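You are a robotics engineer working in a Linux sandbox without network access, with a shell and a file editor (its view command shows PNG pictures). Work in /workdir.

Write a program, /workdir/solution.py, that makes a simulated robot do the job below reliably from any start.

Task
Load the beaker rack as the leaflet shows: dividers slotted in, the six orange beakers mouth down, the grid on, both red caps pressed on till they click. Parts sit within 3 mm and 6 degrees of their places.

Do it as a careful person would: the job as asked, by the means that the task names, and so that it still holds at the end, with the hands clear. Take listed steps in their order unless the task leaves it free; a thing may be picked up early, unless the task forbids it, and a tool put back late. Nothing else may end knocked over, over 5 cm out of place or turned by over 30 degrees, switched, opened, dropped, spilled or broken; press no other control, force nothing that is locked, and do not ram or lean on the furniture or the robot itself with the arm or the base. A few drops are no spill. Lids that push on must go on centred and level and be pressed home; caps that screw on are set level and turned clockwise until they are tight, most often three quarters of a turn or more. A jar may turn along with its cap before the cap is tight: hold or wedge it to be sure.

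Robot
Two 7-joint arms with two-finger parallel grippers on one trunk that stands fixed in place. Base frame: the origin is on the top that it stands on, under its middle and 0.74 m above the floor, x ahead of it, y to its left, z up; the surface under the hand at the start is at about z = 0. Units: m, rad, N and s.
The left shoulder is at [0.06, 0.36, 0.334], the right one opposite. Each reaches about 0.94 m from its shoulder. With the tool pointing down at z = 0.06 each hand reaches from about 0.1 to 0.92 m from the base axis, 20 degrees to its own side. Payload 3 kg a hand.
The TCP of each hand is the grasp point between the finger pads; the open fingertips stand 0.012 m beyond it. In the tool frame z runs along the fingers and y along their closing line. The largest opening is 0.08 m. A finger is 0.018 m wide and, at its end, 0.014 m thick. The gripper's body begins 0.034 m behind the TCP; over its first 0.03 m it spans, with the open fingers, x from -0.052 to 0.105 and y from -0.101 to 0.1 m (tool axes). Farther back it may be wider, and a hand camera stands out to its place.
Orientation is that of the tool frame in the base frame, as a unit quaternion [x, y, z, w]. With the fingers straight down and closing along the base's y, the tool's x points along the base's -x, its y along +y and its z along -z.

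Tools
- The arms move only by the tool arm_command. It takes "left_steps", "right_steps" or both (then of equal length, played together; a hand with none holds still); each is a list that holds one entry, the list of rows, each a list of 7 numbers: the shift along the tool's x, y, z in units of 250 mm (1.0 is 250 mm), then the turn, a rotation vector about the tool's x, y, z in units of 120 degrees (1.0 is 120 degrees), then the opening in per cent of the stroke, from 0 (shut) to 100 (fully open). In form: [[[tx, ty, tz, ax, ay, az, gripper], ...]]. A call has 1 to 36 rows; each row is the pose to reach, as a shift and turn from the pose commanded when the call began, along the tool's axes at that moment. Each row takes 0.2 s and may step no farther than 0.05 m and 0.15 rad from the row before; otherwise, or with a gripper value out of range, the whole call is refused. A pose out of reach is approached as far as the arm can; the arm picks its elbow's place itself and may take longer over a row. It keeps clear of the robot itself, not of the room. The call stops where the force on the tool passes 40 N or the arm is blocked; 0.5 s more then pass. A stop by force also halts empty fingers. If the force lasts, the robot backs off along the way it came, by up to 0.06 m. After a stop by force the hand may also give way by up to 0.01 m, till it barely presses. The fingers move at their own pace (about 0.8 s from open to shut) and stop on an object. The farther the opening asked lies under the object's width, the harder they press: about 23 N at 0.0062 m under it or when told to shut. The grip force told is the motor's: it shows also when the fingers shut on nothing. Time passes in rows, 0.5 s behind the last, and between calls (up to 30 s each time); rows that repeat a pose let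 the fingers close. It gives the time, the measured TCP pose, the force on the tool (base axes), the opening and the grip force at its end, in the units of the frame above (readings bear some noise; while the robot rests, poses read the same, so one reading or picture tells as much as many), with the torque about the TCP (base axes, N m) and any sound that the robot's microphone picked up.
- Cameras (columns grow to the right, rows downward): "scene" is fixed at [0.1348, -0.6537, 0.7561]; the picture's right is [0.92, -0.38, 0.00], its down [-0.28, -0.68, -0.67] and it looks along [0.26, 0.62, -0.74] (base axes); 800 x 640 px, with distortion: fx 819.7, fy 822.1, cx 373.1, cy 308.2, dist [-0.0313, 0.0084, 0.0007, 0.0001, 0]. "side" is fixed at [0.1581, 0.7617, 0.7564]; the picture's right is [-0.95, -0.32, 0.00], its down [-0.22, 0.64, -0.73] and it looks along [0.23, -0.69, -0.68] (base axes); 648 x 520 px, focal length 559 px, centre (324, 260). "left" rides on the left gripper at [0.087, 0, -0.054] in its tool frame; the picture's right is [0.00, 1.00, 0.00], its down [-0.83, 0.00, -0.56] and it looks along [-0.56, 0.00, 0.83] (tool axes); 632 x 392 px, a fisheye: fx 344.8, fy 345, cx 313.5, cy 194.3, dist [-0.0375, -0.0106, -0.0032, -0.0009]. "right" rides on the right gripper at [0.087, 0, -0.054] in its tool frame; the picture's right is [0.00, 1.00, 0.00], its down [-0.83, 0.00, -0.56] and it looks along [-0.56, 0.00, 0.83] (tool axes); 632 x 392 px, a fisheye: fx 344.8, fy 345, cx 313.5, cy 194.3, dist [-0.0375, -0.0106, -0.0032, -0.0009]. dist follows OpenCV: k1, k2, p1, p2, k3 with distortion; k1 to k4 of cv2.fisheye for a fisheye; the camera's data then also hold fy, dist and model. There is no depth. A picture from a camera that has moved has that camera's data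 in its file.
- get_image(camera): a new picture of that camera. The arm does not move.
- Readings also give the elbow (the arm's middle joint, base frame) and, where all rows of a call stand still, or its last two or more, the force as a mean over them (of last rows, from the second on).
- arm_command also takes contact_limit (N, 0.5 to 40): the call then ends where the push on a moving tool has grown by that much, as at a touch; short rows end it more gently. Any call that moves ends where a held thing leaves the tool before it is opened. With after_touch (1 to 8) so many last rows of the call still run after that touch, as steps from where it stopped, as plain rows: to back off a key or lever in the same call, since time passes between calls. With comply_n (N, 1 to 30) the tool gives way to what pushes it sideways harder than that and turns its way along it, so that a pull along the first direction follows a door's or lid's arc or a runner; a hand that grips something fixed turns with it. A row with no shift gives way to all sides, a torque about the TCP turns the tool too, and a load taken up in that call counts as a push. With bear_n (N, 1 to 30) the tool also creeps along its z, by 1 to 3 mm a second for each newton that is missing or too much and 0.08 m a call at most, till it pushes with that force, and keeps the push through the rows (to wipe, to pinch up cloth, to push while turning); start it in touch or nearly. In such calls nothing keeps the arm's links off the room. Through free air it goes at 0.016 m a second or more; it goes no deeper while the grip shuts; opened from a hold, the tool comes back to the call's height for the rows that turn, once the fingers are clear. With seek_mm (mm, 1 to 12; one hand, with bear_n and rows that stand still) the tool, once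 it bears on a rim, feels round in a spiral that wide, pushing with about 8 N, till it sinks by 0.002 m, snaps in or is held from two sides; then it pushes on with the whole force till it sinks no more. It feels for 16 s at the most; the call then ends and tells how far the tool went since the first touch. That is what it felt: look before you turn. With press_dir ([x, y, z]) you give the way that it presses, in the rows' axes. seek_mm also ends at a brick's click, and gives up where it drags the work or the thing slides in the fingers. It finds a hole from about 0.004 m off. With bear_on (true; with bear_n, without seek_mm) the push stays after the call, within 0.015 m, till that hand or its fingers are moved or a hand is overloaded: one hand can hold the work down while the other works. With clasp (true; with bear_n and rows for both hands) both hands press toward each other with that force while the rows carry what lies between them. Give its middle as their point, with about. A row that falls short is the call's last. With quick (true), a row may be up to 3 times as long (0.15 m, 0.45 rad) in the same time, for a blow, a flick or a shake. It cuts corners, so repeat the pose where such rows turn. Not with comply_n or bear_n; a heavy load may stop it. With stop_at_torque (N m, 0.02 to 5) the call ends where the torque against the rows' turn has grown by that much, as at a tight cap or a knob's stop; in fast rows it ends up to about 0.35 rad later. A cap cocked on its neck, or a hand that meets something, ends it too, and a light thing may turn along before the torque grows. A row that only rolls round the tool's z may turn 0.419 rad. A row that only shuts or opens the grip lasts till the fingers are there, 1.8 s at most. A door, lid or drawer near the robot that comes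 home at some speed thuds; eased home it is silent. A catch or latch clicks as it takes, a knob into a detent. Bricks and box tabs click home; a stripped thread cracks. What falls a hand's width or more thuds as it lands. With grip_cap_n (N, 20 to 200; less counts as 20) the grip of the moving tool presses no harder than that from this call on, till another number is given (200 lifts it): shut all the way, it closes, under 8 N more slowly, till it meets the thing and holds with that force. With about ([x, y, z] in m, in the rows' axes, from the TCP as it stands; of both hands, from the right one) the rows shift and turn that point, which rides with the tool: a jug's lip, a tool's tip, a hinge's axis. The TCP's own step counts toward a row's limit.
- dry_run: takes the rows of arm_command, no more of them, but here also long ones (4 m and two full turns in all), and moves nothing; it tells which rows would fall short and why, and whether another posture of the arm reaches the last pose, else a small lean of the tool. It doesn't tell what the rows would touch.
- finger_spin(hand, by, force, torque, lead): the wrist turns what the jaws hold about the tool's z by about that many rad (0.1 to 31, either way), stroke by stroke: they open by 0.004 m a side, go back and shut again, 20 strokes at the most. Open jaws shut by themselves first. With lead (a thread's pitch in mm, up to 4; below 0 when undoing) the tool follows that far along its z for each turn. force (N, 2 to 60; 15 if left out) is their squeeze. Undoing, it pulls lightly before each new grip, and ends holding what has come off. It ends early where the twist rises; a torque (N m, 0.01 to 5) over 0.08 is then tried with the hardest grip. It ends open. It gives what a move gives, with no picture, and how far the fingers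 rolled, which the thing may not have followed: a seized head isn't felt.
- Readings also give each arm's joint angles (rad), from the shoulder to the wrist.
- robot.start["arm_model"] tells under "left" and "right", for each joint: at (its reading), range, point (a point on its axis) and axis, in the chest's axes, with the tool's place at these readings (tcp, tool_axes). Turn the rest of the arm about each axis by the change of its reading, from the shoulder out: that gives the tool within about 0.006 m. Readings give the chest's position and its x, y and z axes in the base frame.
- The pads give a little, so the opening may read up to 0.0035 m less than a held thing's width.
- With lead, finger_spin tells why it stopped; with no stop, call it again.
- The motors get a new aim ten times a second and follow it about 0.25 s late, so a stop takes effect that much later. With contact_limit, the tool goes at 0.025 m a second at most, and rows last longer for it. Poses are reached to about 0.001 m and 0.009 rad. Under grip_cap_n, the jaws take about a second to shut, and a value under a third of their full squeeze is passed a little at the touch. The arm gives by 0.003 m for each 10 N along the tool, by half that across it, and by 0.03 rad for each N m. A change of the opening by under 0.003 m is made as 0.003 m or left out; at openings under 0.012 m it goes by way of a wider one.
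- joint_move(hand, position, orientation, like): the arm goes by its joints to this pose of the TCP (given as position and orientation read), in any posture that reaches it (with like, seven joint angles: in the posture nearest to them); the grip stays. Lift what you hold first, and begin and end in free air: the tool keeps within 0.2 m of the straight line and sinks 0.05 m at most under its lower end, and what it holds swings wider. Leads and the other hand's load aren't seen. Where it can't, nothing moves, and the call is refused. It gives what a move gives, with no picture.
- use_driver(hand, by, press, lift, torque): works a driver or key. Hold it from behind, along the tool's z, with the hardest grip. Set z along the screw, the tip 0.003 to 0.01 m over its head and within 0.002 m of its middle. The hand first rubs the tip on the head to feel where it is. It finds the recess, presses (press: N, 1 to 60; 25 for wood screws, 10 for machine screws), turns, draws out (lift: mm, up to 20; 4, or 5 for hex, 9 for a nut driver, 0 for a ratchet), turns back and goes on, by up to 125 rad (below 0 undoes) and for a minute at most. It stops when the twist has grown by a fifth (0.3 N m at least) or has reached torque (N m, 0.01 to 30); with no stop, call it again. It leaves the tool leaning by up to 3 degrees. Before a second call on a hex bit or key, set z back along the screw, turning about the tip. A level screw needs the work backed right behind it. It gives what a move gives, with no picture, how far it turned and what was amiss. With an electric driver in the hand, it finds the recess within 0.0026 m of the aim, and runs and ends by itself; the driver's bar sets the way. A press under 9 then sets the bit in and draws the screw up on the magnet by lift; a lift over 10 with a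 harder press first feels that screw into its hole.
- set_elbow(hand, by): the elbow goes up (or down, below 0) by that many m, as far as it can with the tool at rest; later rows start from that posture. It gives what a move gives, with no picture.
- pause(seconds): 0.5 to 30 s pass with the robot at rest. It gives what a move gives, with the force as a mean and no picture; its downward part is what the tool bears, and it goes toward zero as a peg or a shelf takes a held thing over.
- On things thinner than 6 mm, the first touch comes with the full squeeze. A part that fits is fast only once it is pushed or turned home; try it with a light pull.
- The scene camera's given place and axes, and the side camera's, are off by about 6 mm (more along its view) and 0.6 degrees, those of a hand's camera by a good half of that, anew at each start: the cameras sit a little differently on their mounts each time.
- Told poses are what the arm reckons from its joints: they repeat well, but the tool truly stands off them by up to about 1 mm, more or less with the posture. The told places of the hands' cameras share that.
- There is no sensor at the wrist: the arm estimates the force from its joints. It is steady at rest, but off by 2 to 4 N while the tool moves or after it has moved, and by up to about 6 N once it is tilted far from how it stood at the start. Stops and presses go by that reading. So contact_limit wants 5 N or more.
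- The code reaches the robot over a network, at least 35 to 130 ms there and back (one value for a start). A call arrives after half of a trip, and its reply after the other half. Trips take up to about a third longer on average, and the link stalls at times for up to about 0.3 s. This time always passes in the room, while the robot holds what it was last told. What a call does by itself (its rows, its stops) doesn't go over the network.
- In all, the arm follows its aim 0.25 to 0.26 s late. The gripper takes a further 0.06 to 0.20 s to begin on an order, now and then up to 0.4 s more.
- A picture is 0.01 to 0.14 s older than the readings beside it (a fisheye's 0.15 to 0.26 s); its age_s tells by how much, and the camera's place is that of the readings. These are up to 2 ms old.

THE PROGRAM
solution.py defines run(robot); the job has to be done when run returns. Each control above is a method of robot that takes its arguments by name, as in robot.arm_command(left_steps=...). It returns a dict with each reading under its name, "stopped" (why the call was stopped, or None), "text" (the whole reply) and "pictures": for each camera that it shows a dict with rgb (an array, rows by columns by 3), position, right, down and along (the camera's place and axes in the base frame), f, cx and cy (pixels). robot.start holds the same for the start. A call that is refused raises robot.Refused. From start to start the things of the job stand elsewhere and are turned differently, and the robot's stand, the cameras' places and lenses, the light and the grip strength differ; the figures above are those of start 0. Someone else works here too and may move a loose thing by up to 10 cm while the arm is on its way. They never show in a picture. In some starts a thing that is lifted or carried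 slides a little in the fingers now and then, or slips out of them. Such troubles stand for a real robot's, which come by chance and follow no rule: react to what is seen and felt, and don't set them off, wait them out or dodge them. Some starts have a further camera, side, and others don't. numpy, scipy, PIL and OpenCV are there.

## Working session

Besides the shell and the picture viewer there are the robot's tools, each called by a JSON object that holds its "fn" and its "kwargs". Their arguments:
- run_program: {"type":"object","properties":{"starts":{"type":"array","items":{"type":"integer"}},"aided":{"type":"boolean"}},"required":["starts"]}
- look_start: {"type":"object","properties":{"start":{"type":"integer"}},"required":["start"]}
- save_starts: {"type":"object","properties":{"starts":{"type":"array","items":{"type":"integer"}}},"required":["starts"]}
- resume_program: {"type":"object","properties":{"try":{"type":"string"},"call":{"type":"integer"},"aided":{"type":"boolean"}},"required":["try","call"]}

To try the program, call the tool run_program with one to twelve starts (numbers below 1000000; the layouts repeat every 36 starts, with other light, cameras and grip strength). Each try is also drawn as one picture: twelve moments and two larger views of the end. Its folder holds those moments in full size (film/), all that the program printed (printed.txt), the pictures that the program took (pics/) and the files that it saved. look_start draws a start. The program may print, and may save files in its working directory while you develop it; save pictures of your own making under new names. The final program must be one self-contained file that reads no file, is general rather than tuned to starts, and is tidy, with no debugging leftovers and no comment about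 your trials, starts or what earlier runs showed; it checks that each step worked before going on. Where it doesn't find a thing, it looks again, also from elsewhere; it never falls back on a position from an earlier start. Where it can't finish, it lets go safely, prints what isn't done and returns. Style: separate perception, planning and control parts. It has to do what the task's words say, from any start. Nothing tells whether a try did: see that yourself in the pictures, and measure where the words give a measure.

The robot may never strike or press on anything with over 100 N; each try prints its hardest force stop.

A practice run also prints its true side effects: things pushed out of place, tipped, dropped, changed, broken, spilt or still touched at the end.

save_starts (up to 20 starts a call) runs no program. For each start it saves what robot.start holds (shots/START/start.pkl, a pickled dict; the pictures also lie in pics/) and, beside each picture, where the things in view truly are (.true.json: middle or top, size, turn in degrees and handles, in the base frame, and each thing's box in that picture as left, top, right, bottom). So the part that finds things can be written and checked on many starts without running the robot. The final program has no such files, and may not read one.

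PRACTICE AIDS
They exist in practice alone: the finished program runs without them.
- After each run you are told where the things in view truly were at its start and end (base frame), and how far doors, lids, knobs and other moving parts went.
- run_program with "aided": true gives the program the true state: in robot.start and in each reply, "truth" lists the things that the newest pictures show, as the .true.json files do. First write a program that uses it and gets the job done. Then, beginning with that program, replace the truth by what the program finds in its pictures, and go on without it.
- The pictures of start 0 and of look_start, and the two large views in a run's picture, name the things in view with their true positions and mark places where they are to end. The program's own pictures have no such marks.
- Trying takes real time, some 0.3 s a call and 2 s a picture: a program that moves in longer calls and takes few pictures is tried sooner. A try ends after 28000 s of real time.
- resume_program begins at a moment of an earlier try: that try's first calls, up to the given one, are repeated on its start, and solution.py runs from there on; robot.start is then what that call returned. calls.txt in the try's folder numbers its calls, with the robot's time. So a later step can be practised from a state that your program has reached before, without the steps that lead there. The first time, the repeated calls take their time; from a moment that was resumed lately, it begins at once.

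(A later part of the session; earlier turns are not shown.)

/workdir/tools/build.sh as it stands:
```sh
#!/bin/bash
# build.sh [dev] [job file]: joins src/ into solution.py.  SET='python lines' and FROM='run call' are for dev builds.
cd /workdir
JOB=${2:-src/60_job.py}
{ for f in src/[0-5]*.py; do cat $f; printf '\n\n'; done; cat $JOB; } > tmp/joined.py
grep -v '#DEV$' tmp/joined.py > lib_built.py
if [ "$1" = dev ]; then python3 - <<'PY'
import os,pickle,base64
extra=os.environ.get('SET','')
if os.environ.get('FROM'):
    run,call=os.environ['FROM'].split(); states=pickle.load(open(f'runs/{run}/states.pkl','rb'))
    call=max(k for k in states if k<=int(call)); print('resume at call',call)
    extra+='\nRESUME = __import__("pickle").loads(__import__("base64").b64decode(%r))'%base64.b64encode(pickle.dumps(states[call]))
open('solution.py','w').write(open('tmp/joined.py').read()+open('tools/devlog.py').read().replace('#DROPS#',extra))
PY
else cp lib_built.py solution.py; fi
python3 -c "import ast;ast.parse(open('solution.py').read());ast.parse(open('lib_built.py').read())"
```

```bash
cd /workdir; sed -n 1,380p src/30_perception.py
```

```text
# =============================================================================
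# Perception
# =============================================================================

TABLE_TINT = np.array([0.85, 1, 0.85])
WORKSPACE = rectangle(0.45, 0.9, 0.45, 0.15)
FAINT_EDGE = 3.0
GRAZING = 0.25
MAT = 0.0027    # how high the rack stands over the table


class Camera:
    """A hand's fisheye camera: its lens, its colour cast and its place on the hand."""

    def __init__(self, picture):
        self.mount = CAMERA_MOUNT
        self.focal = np.array([picture["f"], picture["fy"]])
        self.centre = np.array([picture["cx"], picture["cy"]])
        self.distortion = np.r_[picture["dist"][::-1], 1]
        self.gains = None
        self.size = picture["rgb"].shape[1::-1]
        pixels = np.dstack(np.meshgrid(*map(np.arange, self.size)))
        self.usable = self.frames(pixels)
        flat = (pixels - self.centre) / self.focal
        angles = np.linspace(0, 1.3, 200)
        angle = np.interp(np.linalg.norm(flat, axis=2), angles * np.polyval(self.distortion, angles ** 2), angles)
        self.rays = np.dstack([unit(flat) * np.sin(angle)[..., None], np.cos(angle)])

    def project(self, points):
        radius = np.hypot(points[..., 0], points[..., 1]) + 1e-12
        angle = np.minimum(np.arctan2(radius, points[..., 2]), 1.4)
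        scale = angle * np.polyval(self.distortion, angle ** 2) / radius
        return points[..., :2] * scale[..., None] * self.focal + self.centre

    def frames(self, pixels):
        """Which pixels lie in the part of the picture that the lens draws well."""
        inside = ((pixels > 3) & (pixels < np.subtract(self.size, 4))).all(-1)
        return inside & (np.linalg.norm((pixels - self.centre) / self.focal, axis=-1) < 0.95)

    def balance(self, rgb):
        """The picture without its colour cast, which the first sight of the table tells."""
        rgb = rgb.astype(np.float32)
        if self.gains is None:
            hue, saturation, _ = cv2.split(cv2.cvtColor(rgb, cv2.COLOR_RGB2HSV))
            table = np.median(rgb[(hue > 62) & (hue < 170) & (saturation > 0.08)], axis=0)
            self.gains = (TABLE_TINT * table[1] / table).astype(np.float32)
        return rgb * self.gains


class Viewpoint:
    """A hand's camera at a pose of the tool."""

    def __init__(self, camera, tool, opening):
        self.camera, self.tool = camera, tool
        self.hand = placed(grown(BODY_SOLIDS[:1], 0.003) + grown(finger_solids(opening), 0.0015), tool)

    @property
    def pose(self):
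        return self.tool @ self.camera.mount

    @property
    def eye(self):
        return self.pose[:3, 3]

    def past(self, cargo):
        """Take into account what the hand holds, given in the tool frame."""
        self.hand += placed(grown(cargo, 0.002), self.tool)
        return self

    def project(self, points):
        return self.camera.project(apply(inverse(self.pose), points))

    def shows(self, points, blockers=()):
        """Which points are in the picture and in front of the hand and the blockers."""
        shown = self.camera.frames(self.project(points))
        for solid in [*self.hand, *blockers]:
            if shown.any():
                shown[shown] = ~solid.hides(self.eye, points[shown])
        return shown

    def depth(self, solids):
        """For each pixel the distance to the nearest of the solids, 9 m where there is none."""
        coarse = self.camera.rays[1::3, 1::3]
        rays = coarse.reshape(-1, 3) @ self.pose[:3, :3].T
        depth = np.full(len(rays), 9, np.float32)
        for solid in solids:
            enter, leave = solid.span(self.eye, rays)
            depth = np.where(enter < np.minimum(leave, depth), enter, depth)
        depth = cv2.erode(np.float32(depth).reshape(coarse.shape[:2]), np.ones((3, 3)))
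        return cv2.resize(depth, self.camera.size, interpolation=cv2.INTER_NEAREST_EXACT)

    def clear(self, blockers):
        """The pixels that show none of the hand and the blockers."""
        return np.float32((self.depth([*self.hand, *blockers]) > 1) & self.camera.usable)


class View(Viewpoint):
    """A picture from a hand's camera, with the tool's pose at that moment."""

    def __init__(self, camera, rgb, tool, opening):
        super().__init__(camera, tool, opening)
        self.rgb = camera.balance(rgb)

    @cached_property
    def gradient(self):
        smooth = cv2.GaussianBlur(self.rgb, (0, 0), 0.7)
        return [cv2.Sobel(smooth, -1, *order, ksize=3) / 8 for order in ((1, 0), (0, 1))]

    @cached_property
    def colours(self):
        smooth = cv2.GaussianBlur(self.rgb, (0, 0), 0.8)
        hue, saturation, value = cv2.split(cv2.cvtColor(smooth, cv2.COLOR_RGB2HSV))
        red, green, blue = cv2.split(smooth + 4)
        table = (green > 1.07 * red) & (green > 1.07 * blue)
        light = np.median(value[table]) if table.any() else 100
        masks = {"table": table,
                 "covered": ~table,
                 "blue": (blue > 1.25 * red) & (blue > 1.1 * green),
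                 "orange": ndimage.binary_fill_holes((hue > 13) & (hue < 40) & (saturation > 0.45)),
                 "red": ndimage.binary_fill_holes((wrap(hue + 3, 360) ** 2 < 256) & (saturation > 0.35) & (value > 25)),
                 "wood": (hue > 18) & (hue < 46) & (saturation > 0.22) & (saturation < 0.62),
                 "dark": ~table & (saturation < 0.3) & (value < 0.62 * light),
                 "pale": ~table & (saturation < 0.22) & (value > 0.62 * light)}
        return {name: mask.astype(np.float32) for name, mask in masks.items()}

    def tint(self, colour, points):
        """How much of a colour the picture has at the points."""
        return sample(self.colours[colour], self.project(points)[None])[0]


def sample(image, pixels):
    """An image read between its pixels; the pixels come as rows by columns by 2."""
    return cv2.remap(image, pixels.astype(np.float32), None, cv2.INTER_LINEAR)


def morph(mask, operation, size):
    return cv2.morphologyEx(mask, operation, cv2.getStructuringElement(cv2.MORPH_ELLIPSE, (size, size)))


class Outline:
    """The edges of a thing that one view should show, and how they shift with its pose."""

    def __init__(self, thing, view, frame, blockers):
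        shape, self.view = thing.shape, view
        points, first, second = shape.edges.transpose(1, 0, 2)
        sight = unit(apply(inverse(thing.pose), view.eye) - points)
        front, rear = (first * sight).sum(1) > 0, (second * sight).sum(1) > 0
        crease = front & rear & shape.creased & (np.maximum(first[:, 2], second[:, 2]) > 0.9)
        sense = np.where(np.where(crease, first[:, 2] > 0.9, front), 1, -1)
        kept = (front != rear) | crease
        if shape.sheet:         # its face is darker than its surroundings where it overhangs
            kept = (first * sight).sum(1) > GRAZING
            sense = np.where(first @ thing.pose[2, :3] < -0.1, -1, 1)
        along = (unit(np.cross(first, second)) * sense[:, None])[kept] @ thing.pose[:3, :3].T
        points = apply(thing.pose, points[kept])
        shown = view.shows(points, blockers)
        for solid in thing.solids:
            shown[shown] = ~solid.hides(view.eye, points[shown], shape.lattice)
        self.points = points = points[shown]
        along = along[shown]

        self.pixels = view.project(points)
        slopes = np.stack([view.project(points + 1e-5 * axis) - self.pixels for axis in np.eye(3)], 2) / 1e-5
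        tangents = unit((slopes @ along[:, :, None])[:, :, 0])
        self.normals = np.c_[-tangents[:, 1], tangents[:, 0]]
        axes = frame[:3, :3].T
        motions = [np.broadcast_to(axis, points.shape) for axis in axes]
        motions += [np.cross(axis, points - frame[:3, 3]) for axis in axes]
        self.flow = slopes @ np.stack(motions, 2)
        self.rows = (self.normals[:, None] @ self.flow)[:, 0]
        self.colour = view.colours[shape.colour] if shape.round else None
        self.sheen = 0.004 * np.linalg.norm(self.rows[:, :3], axis=1)   # how far in from its rim a round thing may glare
        self.signed = shape.contrast is not None
        weights = np.float32(shape.contrast) if self.signed else None
        self.gradient = [image @ weights if self.signed else image for image in view.gradient]

    def strength(self, offsets):
        """How strong the edges are when shifted by the offsets (tries by samples by 2)."""
        across, down = (sample(image, self.pixels + offsets) for image in self.gradient)
        if self.signed:
            return -(across * self.normals[:, 0] + down * self.normals[:, 1])
        return np.linalg.norm(across * self.normals[:, :1] + down * self.normals[:, 1:], axis=2)

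    def score(self, steps):
        """How well the edges fit after each of the steps of the pose."""
        total = []
        for chunk in np.array_split(steps, len(steps) // 2000 + 1):
            strength = self.strength(np.einsum("nij,kj->kni", self.flow, chunk))
            total.append((strength / (np.abs(strength) + 2 * FAINT_EDGE)).sum(1))
        return np.concatenate(total)

    def match(self, window):
        """For each sample the distance to the best edge nearby, and that edge's weight."""
        offsets = np.arange(-window - 0.5, window + 0.6, 0.5)
        profile = self.strength(offsets[:, None, None] * self.normals)
        low, middle, high = profile[:-2], profile[1:-1], profile[2:]
        peaks = np.where((middle > low) & (middle >= high), middle, 0)
        best = (peaks / (1 + (offsets[1:-1, None] / window) ** 2)).argmax(0), np.arange(profile.shape[1])
        bend = np.minimum((low + high - 2 * middle)[best], -1e-6)
        distance = offsets[1:-1][best[0]] + np.clip(0.25 * (low - high)[best] / bend, -0.5, 0.5)
        strength = np.maximum(peaks[best], 0)
        if self.colour is not None:
            inward = distance - np.maximum(2.5, np.outer((0, 0.5, 1), self.sheen))
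            strength *= sample(self.colour, self.pixels + inward[..., None] * self.normals).max(0)
        return distance, strength ** 2 / (strength ** 2 + FAINT_EDGE ** 2)


@dataclass(eq=False)
class Sighting(Thing):
    """A fitted thing, with the number of edge samples in view and the fit's information matrix."""

    count: int = 0
    information: np.ndarray = None


class Fit:
    """Moves a guessed thing until its edges lie on those of the pictures.

    `spread` says how far the guess may be off in each of the six freedoms of the
    frame, which is the thing's own unless another is given.
    """

    def __init__(self, guess, views, spread, blockers=(), frame=None):
        self.guess, self.views, self.blockers = guess, views, blockers
        self.spread = np.asarray(spread, float)
        self.frame = guess.pose if frame is None else frame

    def pose(self, offset):
        return self.frame @ twist(offset) @ inverse(self.frame) @ self.guess.pose

    def outlines(self, offset):
        thing = Thing(self.guess.shape, self.pose(offset))
        outlines = [Outline(thing, view, self.frame, self.blockers) for view in self.views]
        return [outline for outline in outlines if len(outline.pixels) > 5]

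    def refine(self, offset=np.zeros(6), windows=(3, 2, 1.5, 1.5)):
        for window in windows:
            outlines = self.outlines(offset)
            if not outlines:
                return Sighting(self.guess.shape, self.guess.pose)
            rows = np.vstack([outline.rows for outline in outlines])
            distance, weight = np.hstack([outline.match(window) for outline in outlines])
            step = np.zeros(6)
            for scale in (window, 1, 0.6, 0.6):
                weighted = rows.T * weight / (1 + ((distance - rows @ step) / scale) ** 2)
                information = weighted @ rows + np.diag(self.spread ** -2)
                step = np.linalg.solve(information, weighted @ distance - offset / self.spread ** 2)
            offset = offset + step
        support = np.mean((np.abs(distance - rows @ step) < 1.2) & (weight > 0.3))
        return Sighting(self.guess.shape, self.pose(offset), support, len(rows), information)

    def search(self, *freedoms):
        """Sweep through the spread of these freedoms and refine the most promising places."""
        outlines, freedoms = self.outlines(np.zeros(6)), list(freedoms)
        if not outlines:
            return Sighting(self.guess.shape, self.guess.pose)
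        rows = np.vstack([outline.rows for outline in outlines])
        counts = np.percentile(np.abs(rows[:, freedoms]), 80, axis=0) * self.spread[freedoms] / 1.5 + 0.5
        counts /= max(1, np.prod(2 * counts + 1) * len(rows) / 1e7) ** (1 / len(freedoms))
        lattice = np.meshgrid(*[np.linspace(-1, 1, 2 * math.ceil(count) + 1) for count in counts])
        steps = np.zeros((lattice[0].size, 6))
        steps[:, freedoms] = np.stack(lattice, -1).reshape(-1, len(freedoms)) * self.spread[freedoms]
        scores = sum(outline.score(steps) for outline in outlines).reshape(lattice[0].shape)
        peaks = np.flatnonzero((scores == ndimage.maximum_filter(scores, 5)) & (scores >= scores.max() * 0.6))
        peaks = peaks[np.argsort(-scores.flat[peaks])][:4]
        return plainest([self.refine(steps[peak]) for peak in peaks] or [self.refine()])


def footprint(solids, points, z):
    """The distance of the solids from points of the table raised to that height."""
    return np.min([solid.distance(points + z * Z) for solid in solids], axis=0)


class Plan:
    """Views laid flat on level planes over a part of the table."""

    def __init__(self, views, outline, blockers=(), cell=0.003):
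        self.views, self.blockers, self.cell = views, blockers, cell
        axes = [np.arange(low, high, cell) for low, high in zip(outline.min(0), outline.max(0))]
        self.points = np.dstack(np.meshgrid(*axes, [0.0], indexing="ij"))
        corners = np.int32((outline - outline.min(0)) / cell)[:, ::-1]
        self.within = cv2.fillConvexPoly(np.zeros(self.points.shape[:2], np.uint8), corners, 1)
        self.clear = [view.clear(blockers) for view in views]

    def layers(self, colour, z):
        """For each view, where that plane has the colour, and where it is seen at all."""
        for view, clear in zip(self.views, self.clear):
            pixels = view.project(self.points + z * Z)
            yield sample(view.colours[colour] * clear, pixels), sample(clear, pixels)

    def share(self, colour, z):
        coloured, seen = np.sum(list(self.layers(colour, z)), axis=0)
        return coloured / np.maximum(seen, 1), np.minimum(seen, 1)

    def candidates(self, shape, rests, least, most):
        """Places where the shape's sections have its colour and their borders have not.

        `rests` are the poses to try at the origin; the best places come first.
        """
        levels = shape.levels
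        shares = [self.share(shape.colour, z) for z in levels]
        radius = np.linalg.norm(shape.skin[:, :2], axis=1).max()
        span = np.arange(-(cells := math.ceil((radius + 0.015) / self.cell)), cells + 1) * self.cell
        local = np.dstack(np.meshgrid(span, span, [0.0], indexing="ij"))
        scores = []
        for rest in rests:
            sums = np.zeros((4, *self.points.shape[:2]), np.float32)
            for z, (share, seen) in zip(levels, shares):
                distance = footprint(placed(shape.solids, rest), local, z)
                for k, part in enumerate((distance < 0.0005, (distance > 0.004) & (distance < 0.012))):
                    kernel = np.float32(part / max(part.sum(), 1) / len(levels))
                    sums[2 * k] += cv2.filter2D(share, -1, kernel, borderType=cv2.BORDER_CONSTANT)
                    sums[2 * k + 1] += cv2.filter2D(seen, -1, kernel, borderType=cv2.BORDER_CONSTANT)
            scores.append(sums[0] / np.maximum(sums[1], 0.6) - 0.6 * sums[2] / np.maximum(sums[3], 0.3))
        best, score = np.argmax(scores, axis=0), np.max(scores, axis=0) * self.within
        found = []
        while len(found) < most and score.max() > least:
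            index = np.unravel_index(score.argmax(), score.shape)
            thing = Thing(shape, pose(self.points[index]) @ rests[best[index]], score[index])
            found.append(thing)
            score[footprint(thing.solids, self.points, levels[0]) < 0.015] = 0
            score[np.linalg.norm(self.points - self.points[index], axis=2) < 0.8 * radius] = 0
        return found


def adjust_mount(camera, sightings):
    """Set the camera's place on its hand so that its (view, sighting) pairs of the rack agree."""
    before = camera.mount
    seen = [inverse(view.pose) @ sighting.pose for view, sighting in sightings]
    wander = np.diag(np.repeat([0.0002, 0.0004], 3) ** 2)
    weights = [np.linalg.cholesky(np.linalg.inv(np.linalg.inv(sighting.information) + wander)).T
               for _, sighting in sightings]

    def misfit(unknowns):
        mount, thing = before @ twist(unknowns[:6]), sightings[0][1].pose @ twist(unknowns[6:])
        errors = [weight @ untwist(inverse(view.tool @ mount @ relative) @ thing)
                  for (view, _), relative, weight in zip(sightings, seen, weights)]
        errors += [untwist(inverse(CAMERA_MOUNT) @ mount) / np.repeat([0.005, 0.015], 3), [(thing[2, 3] - MAT) / 0.0002] * 2]
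        return np.concatenate(errors)

    result = least_squares(misfit, np.zeros(12), loss="soft_l1", f_scale=2, x_scale=0.001)
    camera.mount = before @ twist(result.x[:6])
    return sightings[0][1].pose @ twist(result.x[6:])


FIXED = 1e-4
ROUGH = (0.01, 0.01, 0.002, 0.01, 0.01, 0.06)
NEAR = (0.004, 0.004, 0.001, 0.005, 0.005, 0.03)
SLID = (0.006, 0.006, 1e-5, 1e-5, 1e-5, 0.04)
TUMBLED = (0.005, 0.005, 0.005, 0.15, 0.1, 0.1)
CLINGING = (0.002, 0.006, 0.002, 0.03, 0.03, FIXED)
UPRIGHT = 6 * DEGREE
WIDE_WINDOWS = (6, 5, 4, 3, 2, 1.5, 1.5)


def locate(guess, views, spread, blockers=()):
    """Fit a thing that rests somewhere near its guess."""
    turning = not guess.shape.round or lean(guess.pose) > UPRIGHT
    spread = [*spread[:5], spread[5] if turning else FIXED]
    fit = Fit(guess, views, spread, blockers, pose(guess.pose[:3, 3]))
    return fit.search(*(0, 1, 5)[:2 + turning])


def plain(sighting, least=0.55):
    return sighting.count >= 20 and sighting.support >= least


def plainest(sightings):
    return max(sightings, key=lambda sighting: sighting.support * (sighting.count >= 20))


def calibrate(camera, views, rack):
    """Calibrate a camera on views of the rack; give the rack, or None if the views disagree."""
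    wide, narrow = (0.015, 0.015, 0.008, 0.03, 0.03, 0.08), (0.004, 0.004, 0.003, 0.03, 0.03, 0.02)
    rack = plainest(locate(rack, [view], wide) for view in views)
    before = camera.mount
    for spread in (wide, narrow, narrow):
        sightings = [locate(rack, [view], spread) for view in views]
        least = max(0.75, max(sighting.support for sighting in sightings) - 0.12)
        pairs = [pair for pair in zip(views, sightings) if plain(pair[1], least)]
```

```bash
cd /workdir; sed -n 380,700p src/30_perception.py; cat tools/devlog.py; cat tmp/m.sh
```

```text
        pairs = [pair for pair in zip(views, sightings) if plain(pair[1], least)]
        if len(pairs) < 3:
            break
        rack = Thing(RACK, adjust_mount(camera, pairs))
    else:
        if len(pairs) > 3 and max(gap(rack.pose, sighting.pose)[0] for _, sighting in pairs) < 0.0025:
            return rack
    camera.mount = before
    return None


def turns(shape, step=5 * DEGREE):
    return [turn(Z, angle) for angle in np.arange(0, shape.symmetry or step, step)]


class Traces:
    """Where the views show a colour that no known thing accounts for."""

    HEIGHT = 0.15

    def __init__(self, colour, views, outline, known, backdrop, table):
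        self.views, self.low = views, np.r_[outline.min(0), 0]
        high = np.r_[outline.max(0), self.HEIGHT]
        self.cell = max(0.003, (np.prod(high - self.low) / 6e5) ** (1 / 3))
        axes = [np.arange(low, top, self.cell) for low, top in zip(self.low, high)]
        self.points = np.stack(np.meshgrid(*axes, indexing="ij"), -1)
        solids = backdrop + [solid for thing in known for solid in thing.solids]
        alike = backdrop + grown([solid for thing in known if thing.shape.colour == colour for solid in thing.solids], 0.002)
        self.room = np.minimum(nearest(self.points.reshape(-1, 1, 3), solids).reshape(self.points.shape[:3]), axes[2])
        self.images = []
        for view in views:
            coloured, foreign = view.colours[colour], (view.depth(alike) < 2) | (view.depth([table]) > 2)
            if colour == "pale":        # a face in the shade is as dark as the mat, but it has windows
                dark = view.colours["dark"]
                foreign |= (dark > 0) & (morph(morph(dark, cv2.MORPH_OPEN, 19), cv2.MORPH_DILATE, 7) > 0)
                coloured = morph(morph(coloured + dark, cv2.MORPH_OPEN, 3), cv2.MORPH_CLOSE, 11)
            telling = view.clear([]) * (1 - coloured * foreign)
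            self.images.append(np.dstack([telling * (2 * coloured - 1), telling, view.depth(solids)]))

    def evidence(self, points):
        """For each view and point: 1 where it has the colour, -1 where another, 0 where it cannot tell."""
        for view, image in zip(self.views, self.images):
            votes, telling, depth = sample(image, view.project(points)).transpose(2, 0, 1)
            in_front = np.linalg.norm(points - view.eye, axis=2) < depth + 0.003
            yield votes * in_front, telling * in_front

    def score(self, shape, poses):
        """How much of the colour the shape covers at the poses, if it rests on something there."""
        skin = np.random.default_rng(0).permutation(shape.skin)[:100]
        points = carried(0.95 * skin + 0.05 * shape.middle, poses)
        squeeze = np.linalg.inv(np.cov(shape.skin.T))
        total = 0
        for view, (votes, _) in zip(self.views, self.evidence(points)):
            sights = unit(((view.eye - points.mean(1))[:, None] @ poses[:, :3, :3])[:, 0])
            breadth = np.sqrt((sights @ squeeze * sights).sum(1) / np.linalg.eigvalsh(squeeze)[-1])
            total = total + votes.mean(1) * (0.25 + 0.75 * breadth)
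        room = ndimage.map_coordinates(self.room, (points - self.low).transpose(2, 0, 1) / self.cell, order=1, mode="nearest")
        sunk = np.maximum(-points[..., 2].min(1), 0)
        return total / len(self.views) - 30 * sunk - 15 * np.maximum(room.min(1) - 0.006, 0)

    def candidates(self, shape, spot, most=4):
        """For the largest patches near the spot, the pose in which the shape covers most of the colour."""
        votes, telling = np.sum(list(self.evidence(self.points.reshape(len(self.points), -1, 3))), axis=0)
        agreed = (votes > 0.6 * np.maximum(telling, 0.6 * len(self.views))).reshape(self.room.shape)
        labels, _ = ndimage.label(agreed & (self.room < 0.06), np.ones((3, 3, 3)))
        closeness = 1 / (1 + (np.linalg.norm((self.points - spot)[..., :2], axis=-1) / 0.12) ** 2)
        sizes = np.bincount(labels.flat, closeness.flat)[1:]
        random = np.random.default_rng(0)
        for label in 1 + np.argsort(-sizes)[:most]:
            middles = random.choice(self.points[labels == label], 8000)
            turned = Rotation.random(len(middles), rng=random)
            for scale in np.geomspace(1, 0.06, 12):
                poses = np.tile(np.eye(4), (len(middles), 1, 1))
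                poses[:, :3, :3], poses[:, :3, 3] = turned.as_matrix(), middles - turned.apply(shape.middle)
                scores = self.score(shape, poses)
                best = np.repeat(np.argsort(-scores)[:50], 50)
                steps = scale * random.normal(size=(len(best), 6)) * random.random((len(best), 1))
                middles, turned = middles[best] + 0.02 * steps[:, :3], Rotation.from_rotvec(0.3 * steps[:, 3:]) * turned[best]
            if scores.max() > 0.05:
                yield Thing(shape, poses[scores.argmax()], scores.max())


def settle(guess, views, blockers):
    """Fit a thing that may lie in any way; which end is which is decided by its edges."""
    shape = guess.shape
    spread = np.array([*TUMBLED[:5], FIXED if shape.round else TUMBLED[5]])

    def fit(frame):
        return Fit(Thing(shape, frame @ pose(-shape.middle)), views, spread, blockers, frame)

    rests = [pose(rotation=guess.pose[:3, :3]) @ turn(X, angle) for angle in (0, math.pi)]
    if shape is CAP:
        rests += [np.eye(4), turn(X, math.pi)]
        rests += [turn(Z, angle * DEGREE) @ turn(X, math.pi / 2) for angle in range(0, 360, 30)]
    fits = [fit(pose(guess.middle) @ rest) for rest in rests]
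    sweeps = [(0, 1, 2)] if shape.round else [(0, 1, 2), (1, 2, 3), (0, 2, 4)]
    best = plainest([one.refine(windows=WIDE_WINDOWS) for one in fits] + [one.search(*s) for one in fits for s in sweeps])
    for k, jolt in enumerate(np.random.default_rng(0).normal(size=(16, 6)) * spread):
        if 0.4 < best.support < 0.8:
            frame = best.pose @ pose(shape.middle) @ twist(jolt) @ turn(X, math.pi * (k % 4 == 3))
            best = plainest([best, fit(frame).refine(windows=WIDE_WINDOWS)])
    if shape.mark:
        over = Thing(shape, best.pose @ overturn(shape.waist))
        if marked(over, views, blockers) > marked(best, views, blockers):
            best = fit(over.pose @ pose(shape.middle)).refine()
    if shape.round:
        best.pose = levelled(best.pose)
    best.pose[2, 3] += max(0, -0.001 - best.skin[:, 2].min())
    return best


def marked(thing, views, blockers):
    """How much of a thing's mark the views show where it should be, less how much they do not."""
    mark = Thing(thing.shape.mark.shape, thing.pose @ thing.shape.mark.pose)
    seen = Fit(mark, views, [0.0005] * 3 + [FIXED] * 3, blockers).refine(windows=(2, 1.5))
    note("  mark", seen.count, seen.support)  #DEV
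    return seen.count * (seen.support - 0.33)


def in_hand(load, views, tool, spread, blockers=()):
    """Fit a held thing, whose pose is in the tool frame; it can slide and swing between the pads."""
    sighting = Fit(Thing(load.shape, tool @ load.pose), views, spread, blockers, tool).search(0, 2, 4)
    sighting.pose = inverse(tool) @ sighting.pose
    return sighting


def clings(load, view, blockers):
    """Whether a thing that was let go still hangs on one of the fingers."""
    seen = Fit(Thing(load.shape, view.tool @ load.pose), [view], CLINGING, blockers, view.tool).search(0, 1, 2)
    note("  clings", round(seen.support, 2), seen.count)  #DEV
    return plain(seen, 0.45)


class Bench:
    """What is known to be where."""

    PARTS_HEIGHT = 0.118

    def __init__(self, fixed):
        self.fixed = fixed
        self.table = WORKSPACE
        self.bare = np.empty((0, 3))
        self.leaflets = []
        self.rack = self.stand = None
        self.loose = []
        self.seated = {}
        self.unknown_height = 0.28

    def part(self, place):
        return Thing(place.shape, self.rack.pose @ self.seated.get(place, place.pose))

    def things(self, *without):
        """All known things but the given things and the parts in the given places."""
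        things = [thing for thing in (self.rack, self.stand, *self.loose) if thing and thing not in without]
        return things + [self.part(place) for place in self.seated if place not in without]

    def tall(self):
        return self.fixed + [solid for leaflet in self.leaflets for solid in leaflet.solids]

    def solids(self, *without):
        return self.tall() + [solid for thing in self.things(*without) for solid in thing.solids]

    def height(self):
        """The height over which a hand passes clear of all but the tall things."""
        return max(self.PARTS_HEIGHT, self.unknown_height, *(thing.skin[:, 2].max() for thing in self.loose))

    def backdrop(self):
        """The robot's bases and the leaflets' faces, whose prints must not be taken for parts."""
        return grown(self.fixed + [leaflet.solids[0] for leaflet in self.leaflets], 0.004)

    def vacant(self, shape):
        return [place for place in PLACES if place.shape is shape and place not in self.seated]

    def lying(self, shape):
        return [thing for thing in self.loose if thing.shape is shape]

    def missing(self, shape):
        return len(self.vacant(shape)) - len(self.lying(shape))

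    def on_rack(self, thing):
        return (np.abs(apply(inverse(self.rack.pose), thing.skin)[:, :2]) < RACK_INSIDE).all(1).any()

    def misplacement(self, place):
        """How far a seated part is from its place: sideways, and in height."""
        error = (self.seated[place] - place.pose)[:3, 3]
        return np.hypot(*error[:2]), abs(error[2])

    def unseat(self, place):
        """Count a seated part among the loose things again, and give it."""
        self.loose.append(self.part(place))
        del self.seated[place]
        return self.loose[-1]

    def replace(self, old, new=None):
        self.loose = [thing for thing in self.loose if thing is not old] + ([new] if new else [])

    @contextlib.contextmanager
    def supposing(self, old, new):
        self.replace(old, new)
        yield
        self.replace(new, old)

    def admit(self, sightings, least=0.62):
        """Take in the plain sightings of missing things that are not known already."""
        for sighting in sorted(sightings, key=lambda s: -s.support):
            known = any(sighting.overlaps(thing) for thing in self.things() if thing.shape.colour == sighting.shape.colour)
            if plain(sighting, least) and self.missing(sighting.shape) > 0 and not known:
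                self.loose.append(sighting)

    def plan(self, views, cell):
        return Plan(views, self.table, self.backdrop(), cell)

    def read_table(self, views):
        """Find the table's outline, its bare places and the leaflets that stand on it."""
        plan = Plan(views, WORKSPACE, cell=0.008)
        labels, _ = ndimage.label(ndimage.binary_opening(plan.share("table", 0)[0] > 0.6, iterations=2))
        top = plan.points[(labels > 0) & (np.bincount(labels.flat)[labels] * plan.cell ** 2 > 0.015)]
        if not len(top):
            raise Setback("the table is not in sight")
        self.table = cv2.convexHull(np.float32(top[:, :2]))[:, 0]
        plan = Plan(views, self.table, cell=0.008)
        plan.within[np.abs(plan.points[..., 0] - self.table[:, 0].max() + 0.2) > 0.1] = 0
        self.leaflets = []
        for guess in plan.candidates(LEAFLET, [turn(Z, angle * DEGREE) for angle in range(-12, 13, 3)], 0.45, 4):
            leaflet = locate(guess, views, (0.03, 0.06, 0.003, FIXED, 0.02, 0.06))
            if plain(leaflet, 0.4) and all(gap(leaflet.pose, other.pose)[0] > 0.35 for other in self.leaflets):
                self.leaflets.append(leaflet)

    def read_bare(self, views):
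        """Note the places where something could be set down, were no part in the way."""
        plan = self.plan(views, 0.008)
        bare = np.max([coloured for coloured, _ in plan.layers("table", 0)], axis=0) > 0.5
        for thing in self.loose:
            bare |= footprint(thing.solids, plan.points, 0.002) < 0.03
        room = ndimage.distance_transform_edt(np.pad(bare * plan.within, 1))[1:-1, 1:-1] * plan.cell
        self.bare = plan.points[::4, ::4][room[::4, ::4] > 0.05]

    def guess_rack(self, views):
        guesses = self.plan(views, 0.005).candidates(RACK, turns(RACK), 0.2, 1)
        return guesses[0] if guesses else None

    def read_rack(self, views, blockers=()):
        """Follow a small slide of the rack; tell whether the views show it there."""
        rack = locate(self.rack, views, SLID, self.solids(self.rack) + list(blockers))
        note("  rack", rack.count, round(rack.support, 2), between(self.rack.pose, rack.pose))  #DEV
        steady = np.all(np.less(gap(rack.pose, self.rack.pose), (0.001, 0.01)))
        if rack.count >= 100 and rack.support >= (0.45 if steady else 0.6):
            self.rack = rack
        return self.rack is rack

    def read_stand(self, views):
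        """Find the stand and the dividers in its slots."""
        best = (0, None, [])
        for guess in self.plan(views, 0.005).candidates(STAND, turns(STAND), 0.25, 3):
            for quarter in (0, math.pi / 2):
                stand = locate(Thing(STAND, guess.pose @ turn(Z, quarter)), views, (0.02, 0.02, *SLID[2:5], 0.14))
                if plain(stand, 0.4):
                    dividers = self._slotted(stand, views)
                    mark = stand.support + sum(plain(divider, 0.62) for divider in dividers)
                    best = max(best, (mark, stand, dividers), key=lambda entry: entry[0])
        if best[1] and not any(best[1].overlaps(thing) for thing in self.things(self.stand)):
            self.stand = best[1]
            self.admit(best[2])

    @staticmethod
    def _slotted(stand, views):
        """Sightings for the stand's slots: the long divider where it fits best, and short ones."""
        long, short = ([locate(Thing(shape, stand.pose @ shift(0, y, STAND_TOP)), views, (0.01, 0.01, *SLID[2:]))
                        for y in STAND_SLOTS] for shape in DIVIDERS)
        lead = [first.support - second.support for first, second in zip(long, short)]
        return [long[k] if lead[k] >= max(*lead, -0.17) else short[k] for k in range(len(lead))]

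    def read_upright(self, shape, views):
        """Look for missing things of a shape that stand as they did at first."""
        if self.missing(shape) > 0 and shape in DIVIDERS:
            self.read_stand(views)
        elif self.missing(shape) > 0:
            plan = self.plan(views, 0.003 if shape.round else 0.004)
            guesses = plan.candidates(shape, turns(shape), 0.3, len(self.vacant(shape)) + 3)
            blockers = self.backdrop() + self.solids(*self.lying(shape))
            self.admit(locate(guess, views, ROUGH, blockers) for guess in guesses if not self.on_rack(guess))

    def forget_moved(self, views):
        """Forget the loose beakers and caps whose places lack their colour; give what was forgotten."""
        moved = []
        for thing, view in itertools.product(self.loose, views):
            if thing.shape.round and thing not in moved and np.linalg.norm(view.eye - thing.middle) < 0.42:
                core = (3 * thing.skin + thing.middle) / 4
                shown = view.shows(core, grown(self.solids(thing), 0.003))
                if shown.mean() > 0.6 and view.tint(thing.shape.colour, core[shown]).mean() < 0.55:
                    moved.append(thing)
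        self.loose = [thing for thing in self.loose if thing not in moved]
        return moved

    def suspects(self, shape, views, spot):
        """Sightings of what may be things of a shape, in any pose round the spot; the plainest come first."""
        low, high = self.table.min(0) - 0.08, self.table.max(0) + 0.08
        table = Solid.box((low[0], high[0]), (low[1], high[1]), (-0.01, 0))
        outline = np.clip(rectangle(0.25, 0.25, *spot[:2]), low, high)
        traces = Traces(shape.colour, views, outline, self.things(), self.backdrop(), table)
        found = [settle(guess, views, self.solids()) for guess in traces.candidates(shape, spot)]
        found = [sighting for sighting in found if traces.score(shape, sighting.pose[None])[0] > 0.03]
        return sorted(found, key=lambda sighting: -sighting.support ** 2 * sighting.count)

    def read_seat(self, place, views, noise):
        """Follow a seated part that has shifted by more than the noise; tell whether the views show it."""
        spread = (0.005, 0.005, FIXED if place.shape is BEAKER else 0.002, 0.002, 0.002, 0.03)
        part = self.part(place)
        seen = locate(part, views, spread, self.solids(place))
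        note("  seat", PLACES.index(place), seen.count, round(seen.support, 2), between(self.rack.pose @ place.pose, seen.pose))  #DEV
        if plain(seen) and gap(part.pose, seen.pose)[0] > noise:
            self.seated[place] = inverse(self.rack.pose) @ seen.pose
        return plain(seen)


# ---- development wrapper: records the calls of a try -------------------------
_real_run = run
_NOTES = []
_T0 = __import__("time").time()
np.set_printoptions(precision=1, suppress=True, linewidth=200)


def tw(matrix):
    return "[" + " ".join("%.1f" % v for v in untwist(matrix) * np.repeat([1e3, 57.3], 3)) + "]"


def between(first, second, frame=None):
    frame = first if frame is None else frame
    return tw(inverse(frame) @ second @ inverse(first) @ frame)


def extra(reply):
    usual = ("left", "right", "chest", "time", "pictures", "truth", "text", "stops so far")
    return {k: str(v)[11:62] if k == "stopped" else v for k, v in reply.items() if not k.startswith(usual + ("stopped in",)) and v is not None}


def note(*items):
    def show(t):
        if isinstance(t, Thing):
            return "%s(%.4f %.4f %.4f y%.1f l%.1f s%.2f)" % (t.shape.name, *t.pose[:3, 3], np.degrees(heading(t.pose)), np.degrees(lean(t.pose)), t.support)
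        return "%.4g" % t if isinstance(t, float) else str(t)
    _NOTES.append("#%d " % (len(REC.log) - 1) + " ".join(map(show, items)))


class _Recorder:
    def __init__(self, robot):
        self._robot, self.start, self.Refused, self.log = robot, robot.start, robot.Refused, []
        self.log.append(("start", {}, self._slim(robot.start)))
        globals()["REC"] = self

    def _slim(self, reply):
        out = {k: v for k, v in reply.items() if k != "pictures"}
        out["pictures"] = {c: {k: v for k, v in p.items() if k != "rgb"} for c, p in reply.get("pictures", {}).items()}
        if "truth" in reply:
            self.truth = reply["truth"]
        return out

    def __getattr__(self, name):
        def call(**kw):
            try:
                reply = getattr(self._robot, name)(**kw)
            except self._robot.Refused as e:
                self.log.append((name, kw, {"refused": str(e)}))
                note("REFUSED", str(e)[:200])
                raise
            self.log.append((name, kw, self._slim(reply)))
            if name != "get_image" and extra(reply):
                note("    >", extra(reply))
            return reply
        return call


STATES = {}
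SHAPES = {s.name: s for s in (RACK, STAND, LEAFLET, *ORDER)}
RESUME = None
KINDS = None
DROPS = {}   # shape name -> chance per carry
#DROPS#


def snapshot(job):
    b, T = job.bench, lambda t: t and (t.shape.name, t.pose)
    loads = {s: dict(vars(h.load), shape=h.load.shape.name, taken=T(h.load.taken), first=None) for s, h in job.hands.items() if h.load}
    STATES[len(REC.log) - 1] = dict(
        table=b.table, bare=b.bare, leaflets=[T(t) for t in b.leaflets], rack=T(b.rack), stand=T(b.stand), loose=[T(t) for t in b.loose],
        seated={PLACES.index(p): v for p, v in b.seated.items()}, shunned=list(job.planner.shunned), loads=loads,
        lost={k.name: v for k, v in job.lost.items()}, start={k: v for k, v in REC.start.items() if k in ("arm_model", "chest position", "chest axes")},
        hands={s: (h.camera.mount, h.camera.gains, h.asked) for s, h in job.hands.items()})


def restore(job):
    s, b, T = RESUME, job.bench, lambda t: t and Thing(SHAPES[t[0]], t[1])
    b.table, b.bare, b.leaflets, b.rack, b.stand = s["table"], s["bare"], [T(t) for t in s["leaflets"]], T(s["rack"]), T(s["stand"])
    b.loose, b.seated, b.unknown_height = [T(t) for t in s["loose"]], {PLACES[k]: v for k, v in s["seated"].items()}, 0
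    job.planner.shunned, job.lost = s["shunned"], {SHAPES[k]: v for k, v in s["lost"].items()}
    for side, hand in job.hands.items():
        hand.camera.mount, hand.camera.gains, hand.asked = s["hands"][side]
        if side in s["loads"]:
            d = s["loads"][side]
            hand.load = Load(**dict(d, shape=SHAPES[d["shape"]], taken=T(d["taken"])))


_load = Job.load
Job.load = lambda self, shape: _load(self, shape) if KINDS is None or shape.name in KINDS else None


def run(robot):
    import pickle, traceback
    rec = _Recorder(robot)
    if RESUME:
        rec.start = dict(rec.start, **RESUME["start"], pictures={s: robot.get_image(camera=s)["pictures"][s] for s in SIDES})
        rec.log[0] = ("start", {}, rec._slim(rec.start))
        Job.survey = restore
    try:
        _real_run(rec)
    except Exception:
        note(traceback.format_exc())
        raise
    finally:
        import time
        note("wall %.0f cpu %.0f" % (time.time() - _T0, time.process_time()))
        pickle.dump(rec.log, open("log.pkl", "wb"))
        pickle.dump(STATES, open("states.pkl", "wb"))
        open("notes.txt", "w").write("\n".join(_NOTES) + "\n")


# ---- forced drops, to practise the recoveries ----------------------------------
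_follow = Hand.follow
_STATE = {"rng": None, "load": None, "rows": None, "count": {}}


def _dropping(self, poses, **options):
    poses = list(poses)
    if _STATE["rng"] is None:
        _STATE["rng"] = np.random.default_rng(int(1e4 * abs(sum(REC.start["left_position"]) + 7 * sum(REC.start["right_position"]))) + sum(int(p["rgb"].sum()) for p in REC.start["pictures"].values()))
    rng = _STATE["rng"]
    if self.load is not None and self.load is not _STATE["load"] and self.asked == 0:
        name = self.load.shape.name
        _STATE["load"] = self.load
        fresh = self.load.usual and _STATE["count"].get(name, 0) < DROPS.get("most", 1) and abs(self.pose[2, 3] - self.load.source[2, 3]) < 0.001 and not getattr(self.load, "nudged", False)
        _STATE["rows"] = int(rng.integers(4, 36)) if fresh and rng.random() < DROPS.get(name, 0) else None
    if self.load is None or options:
        _STATE["rows"] = None if "contact_limit" in options else _STATE["rows"]
    if self.load is None or _STATE["rows"] is None or options or self.pose[2, 3] + 0.004 > poses[-1][2, 3] and len(poses) < 7:
        return _follow(self, poses, **options)
    k = _STATE["rows"]
    if k >= len(poses):
        _STATE["rows"] -= len(poses)
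        return _follow(self, poses, **options)
    _STATE["rows"] = None
    load = self.load
    _STATE["count"][load.shape.name] = _STATE["count"].get(load.shape.name, 0) + 1
    local, part = inverse(self.pose), poses[:min(k + 3, 34)]
    rows = [[*untwist(local @ p)[:3] / ROW_SHIFT, *untwist(local @ p)[3:] / ROW_TURN, 0 if i < len(part) - 3 else min(100, 100 * (self.width + 0.01) / STROKE)] for i, p in enumerate(part)]
    self.link.call("arm_command", **{f"{self.side}_steps": [np.array(rows).tolist()]})
    note("FORCED DROP", load.shape.name, self.pose[:3, 3] * 1000)
    self.load = None
    raise Loss(Thing(load.shape, self.pose @ load.pose))


Hand.follow = _dropping
#!/bin/bash
# m.sh RUN [from] [lines]: only the main events
W=${W:-135} /workdir/tmp/n.sh $1 ${2:-0} 2000 | grep -v -E " (load|move|inserted|gripped|mark|clings) |'heard': 'thud'|'stopped': 'row|search" | head -${3:-40}
```

```bash
cd /workdir; cp -r src old/src_034; tools/build.sh dev; wc -l solution.py
```

```text
2839 solution.py
```

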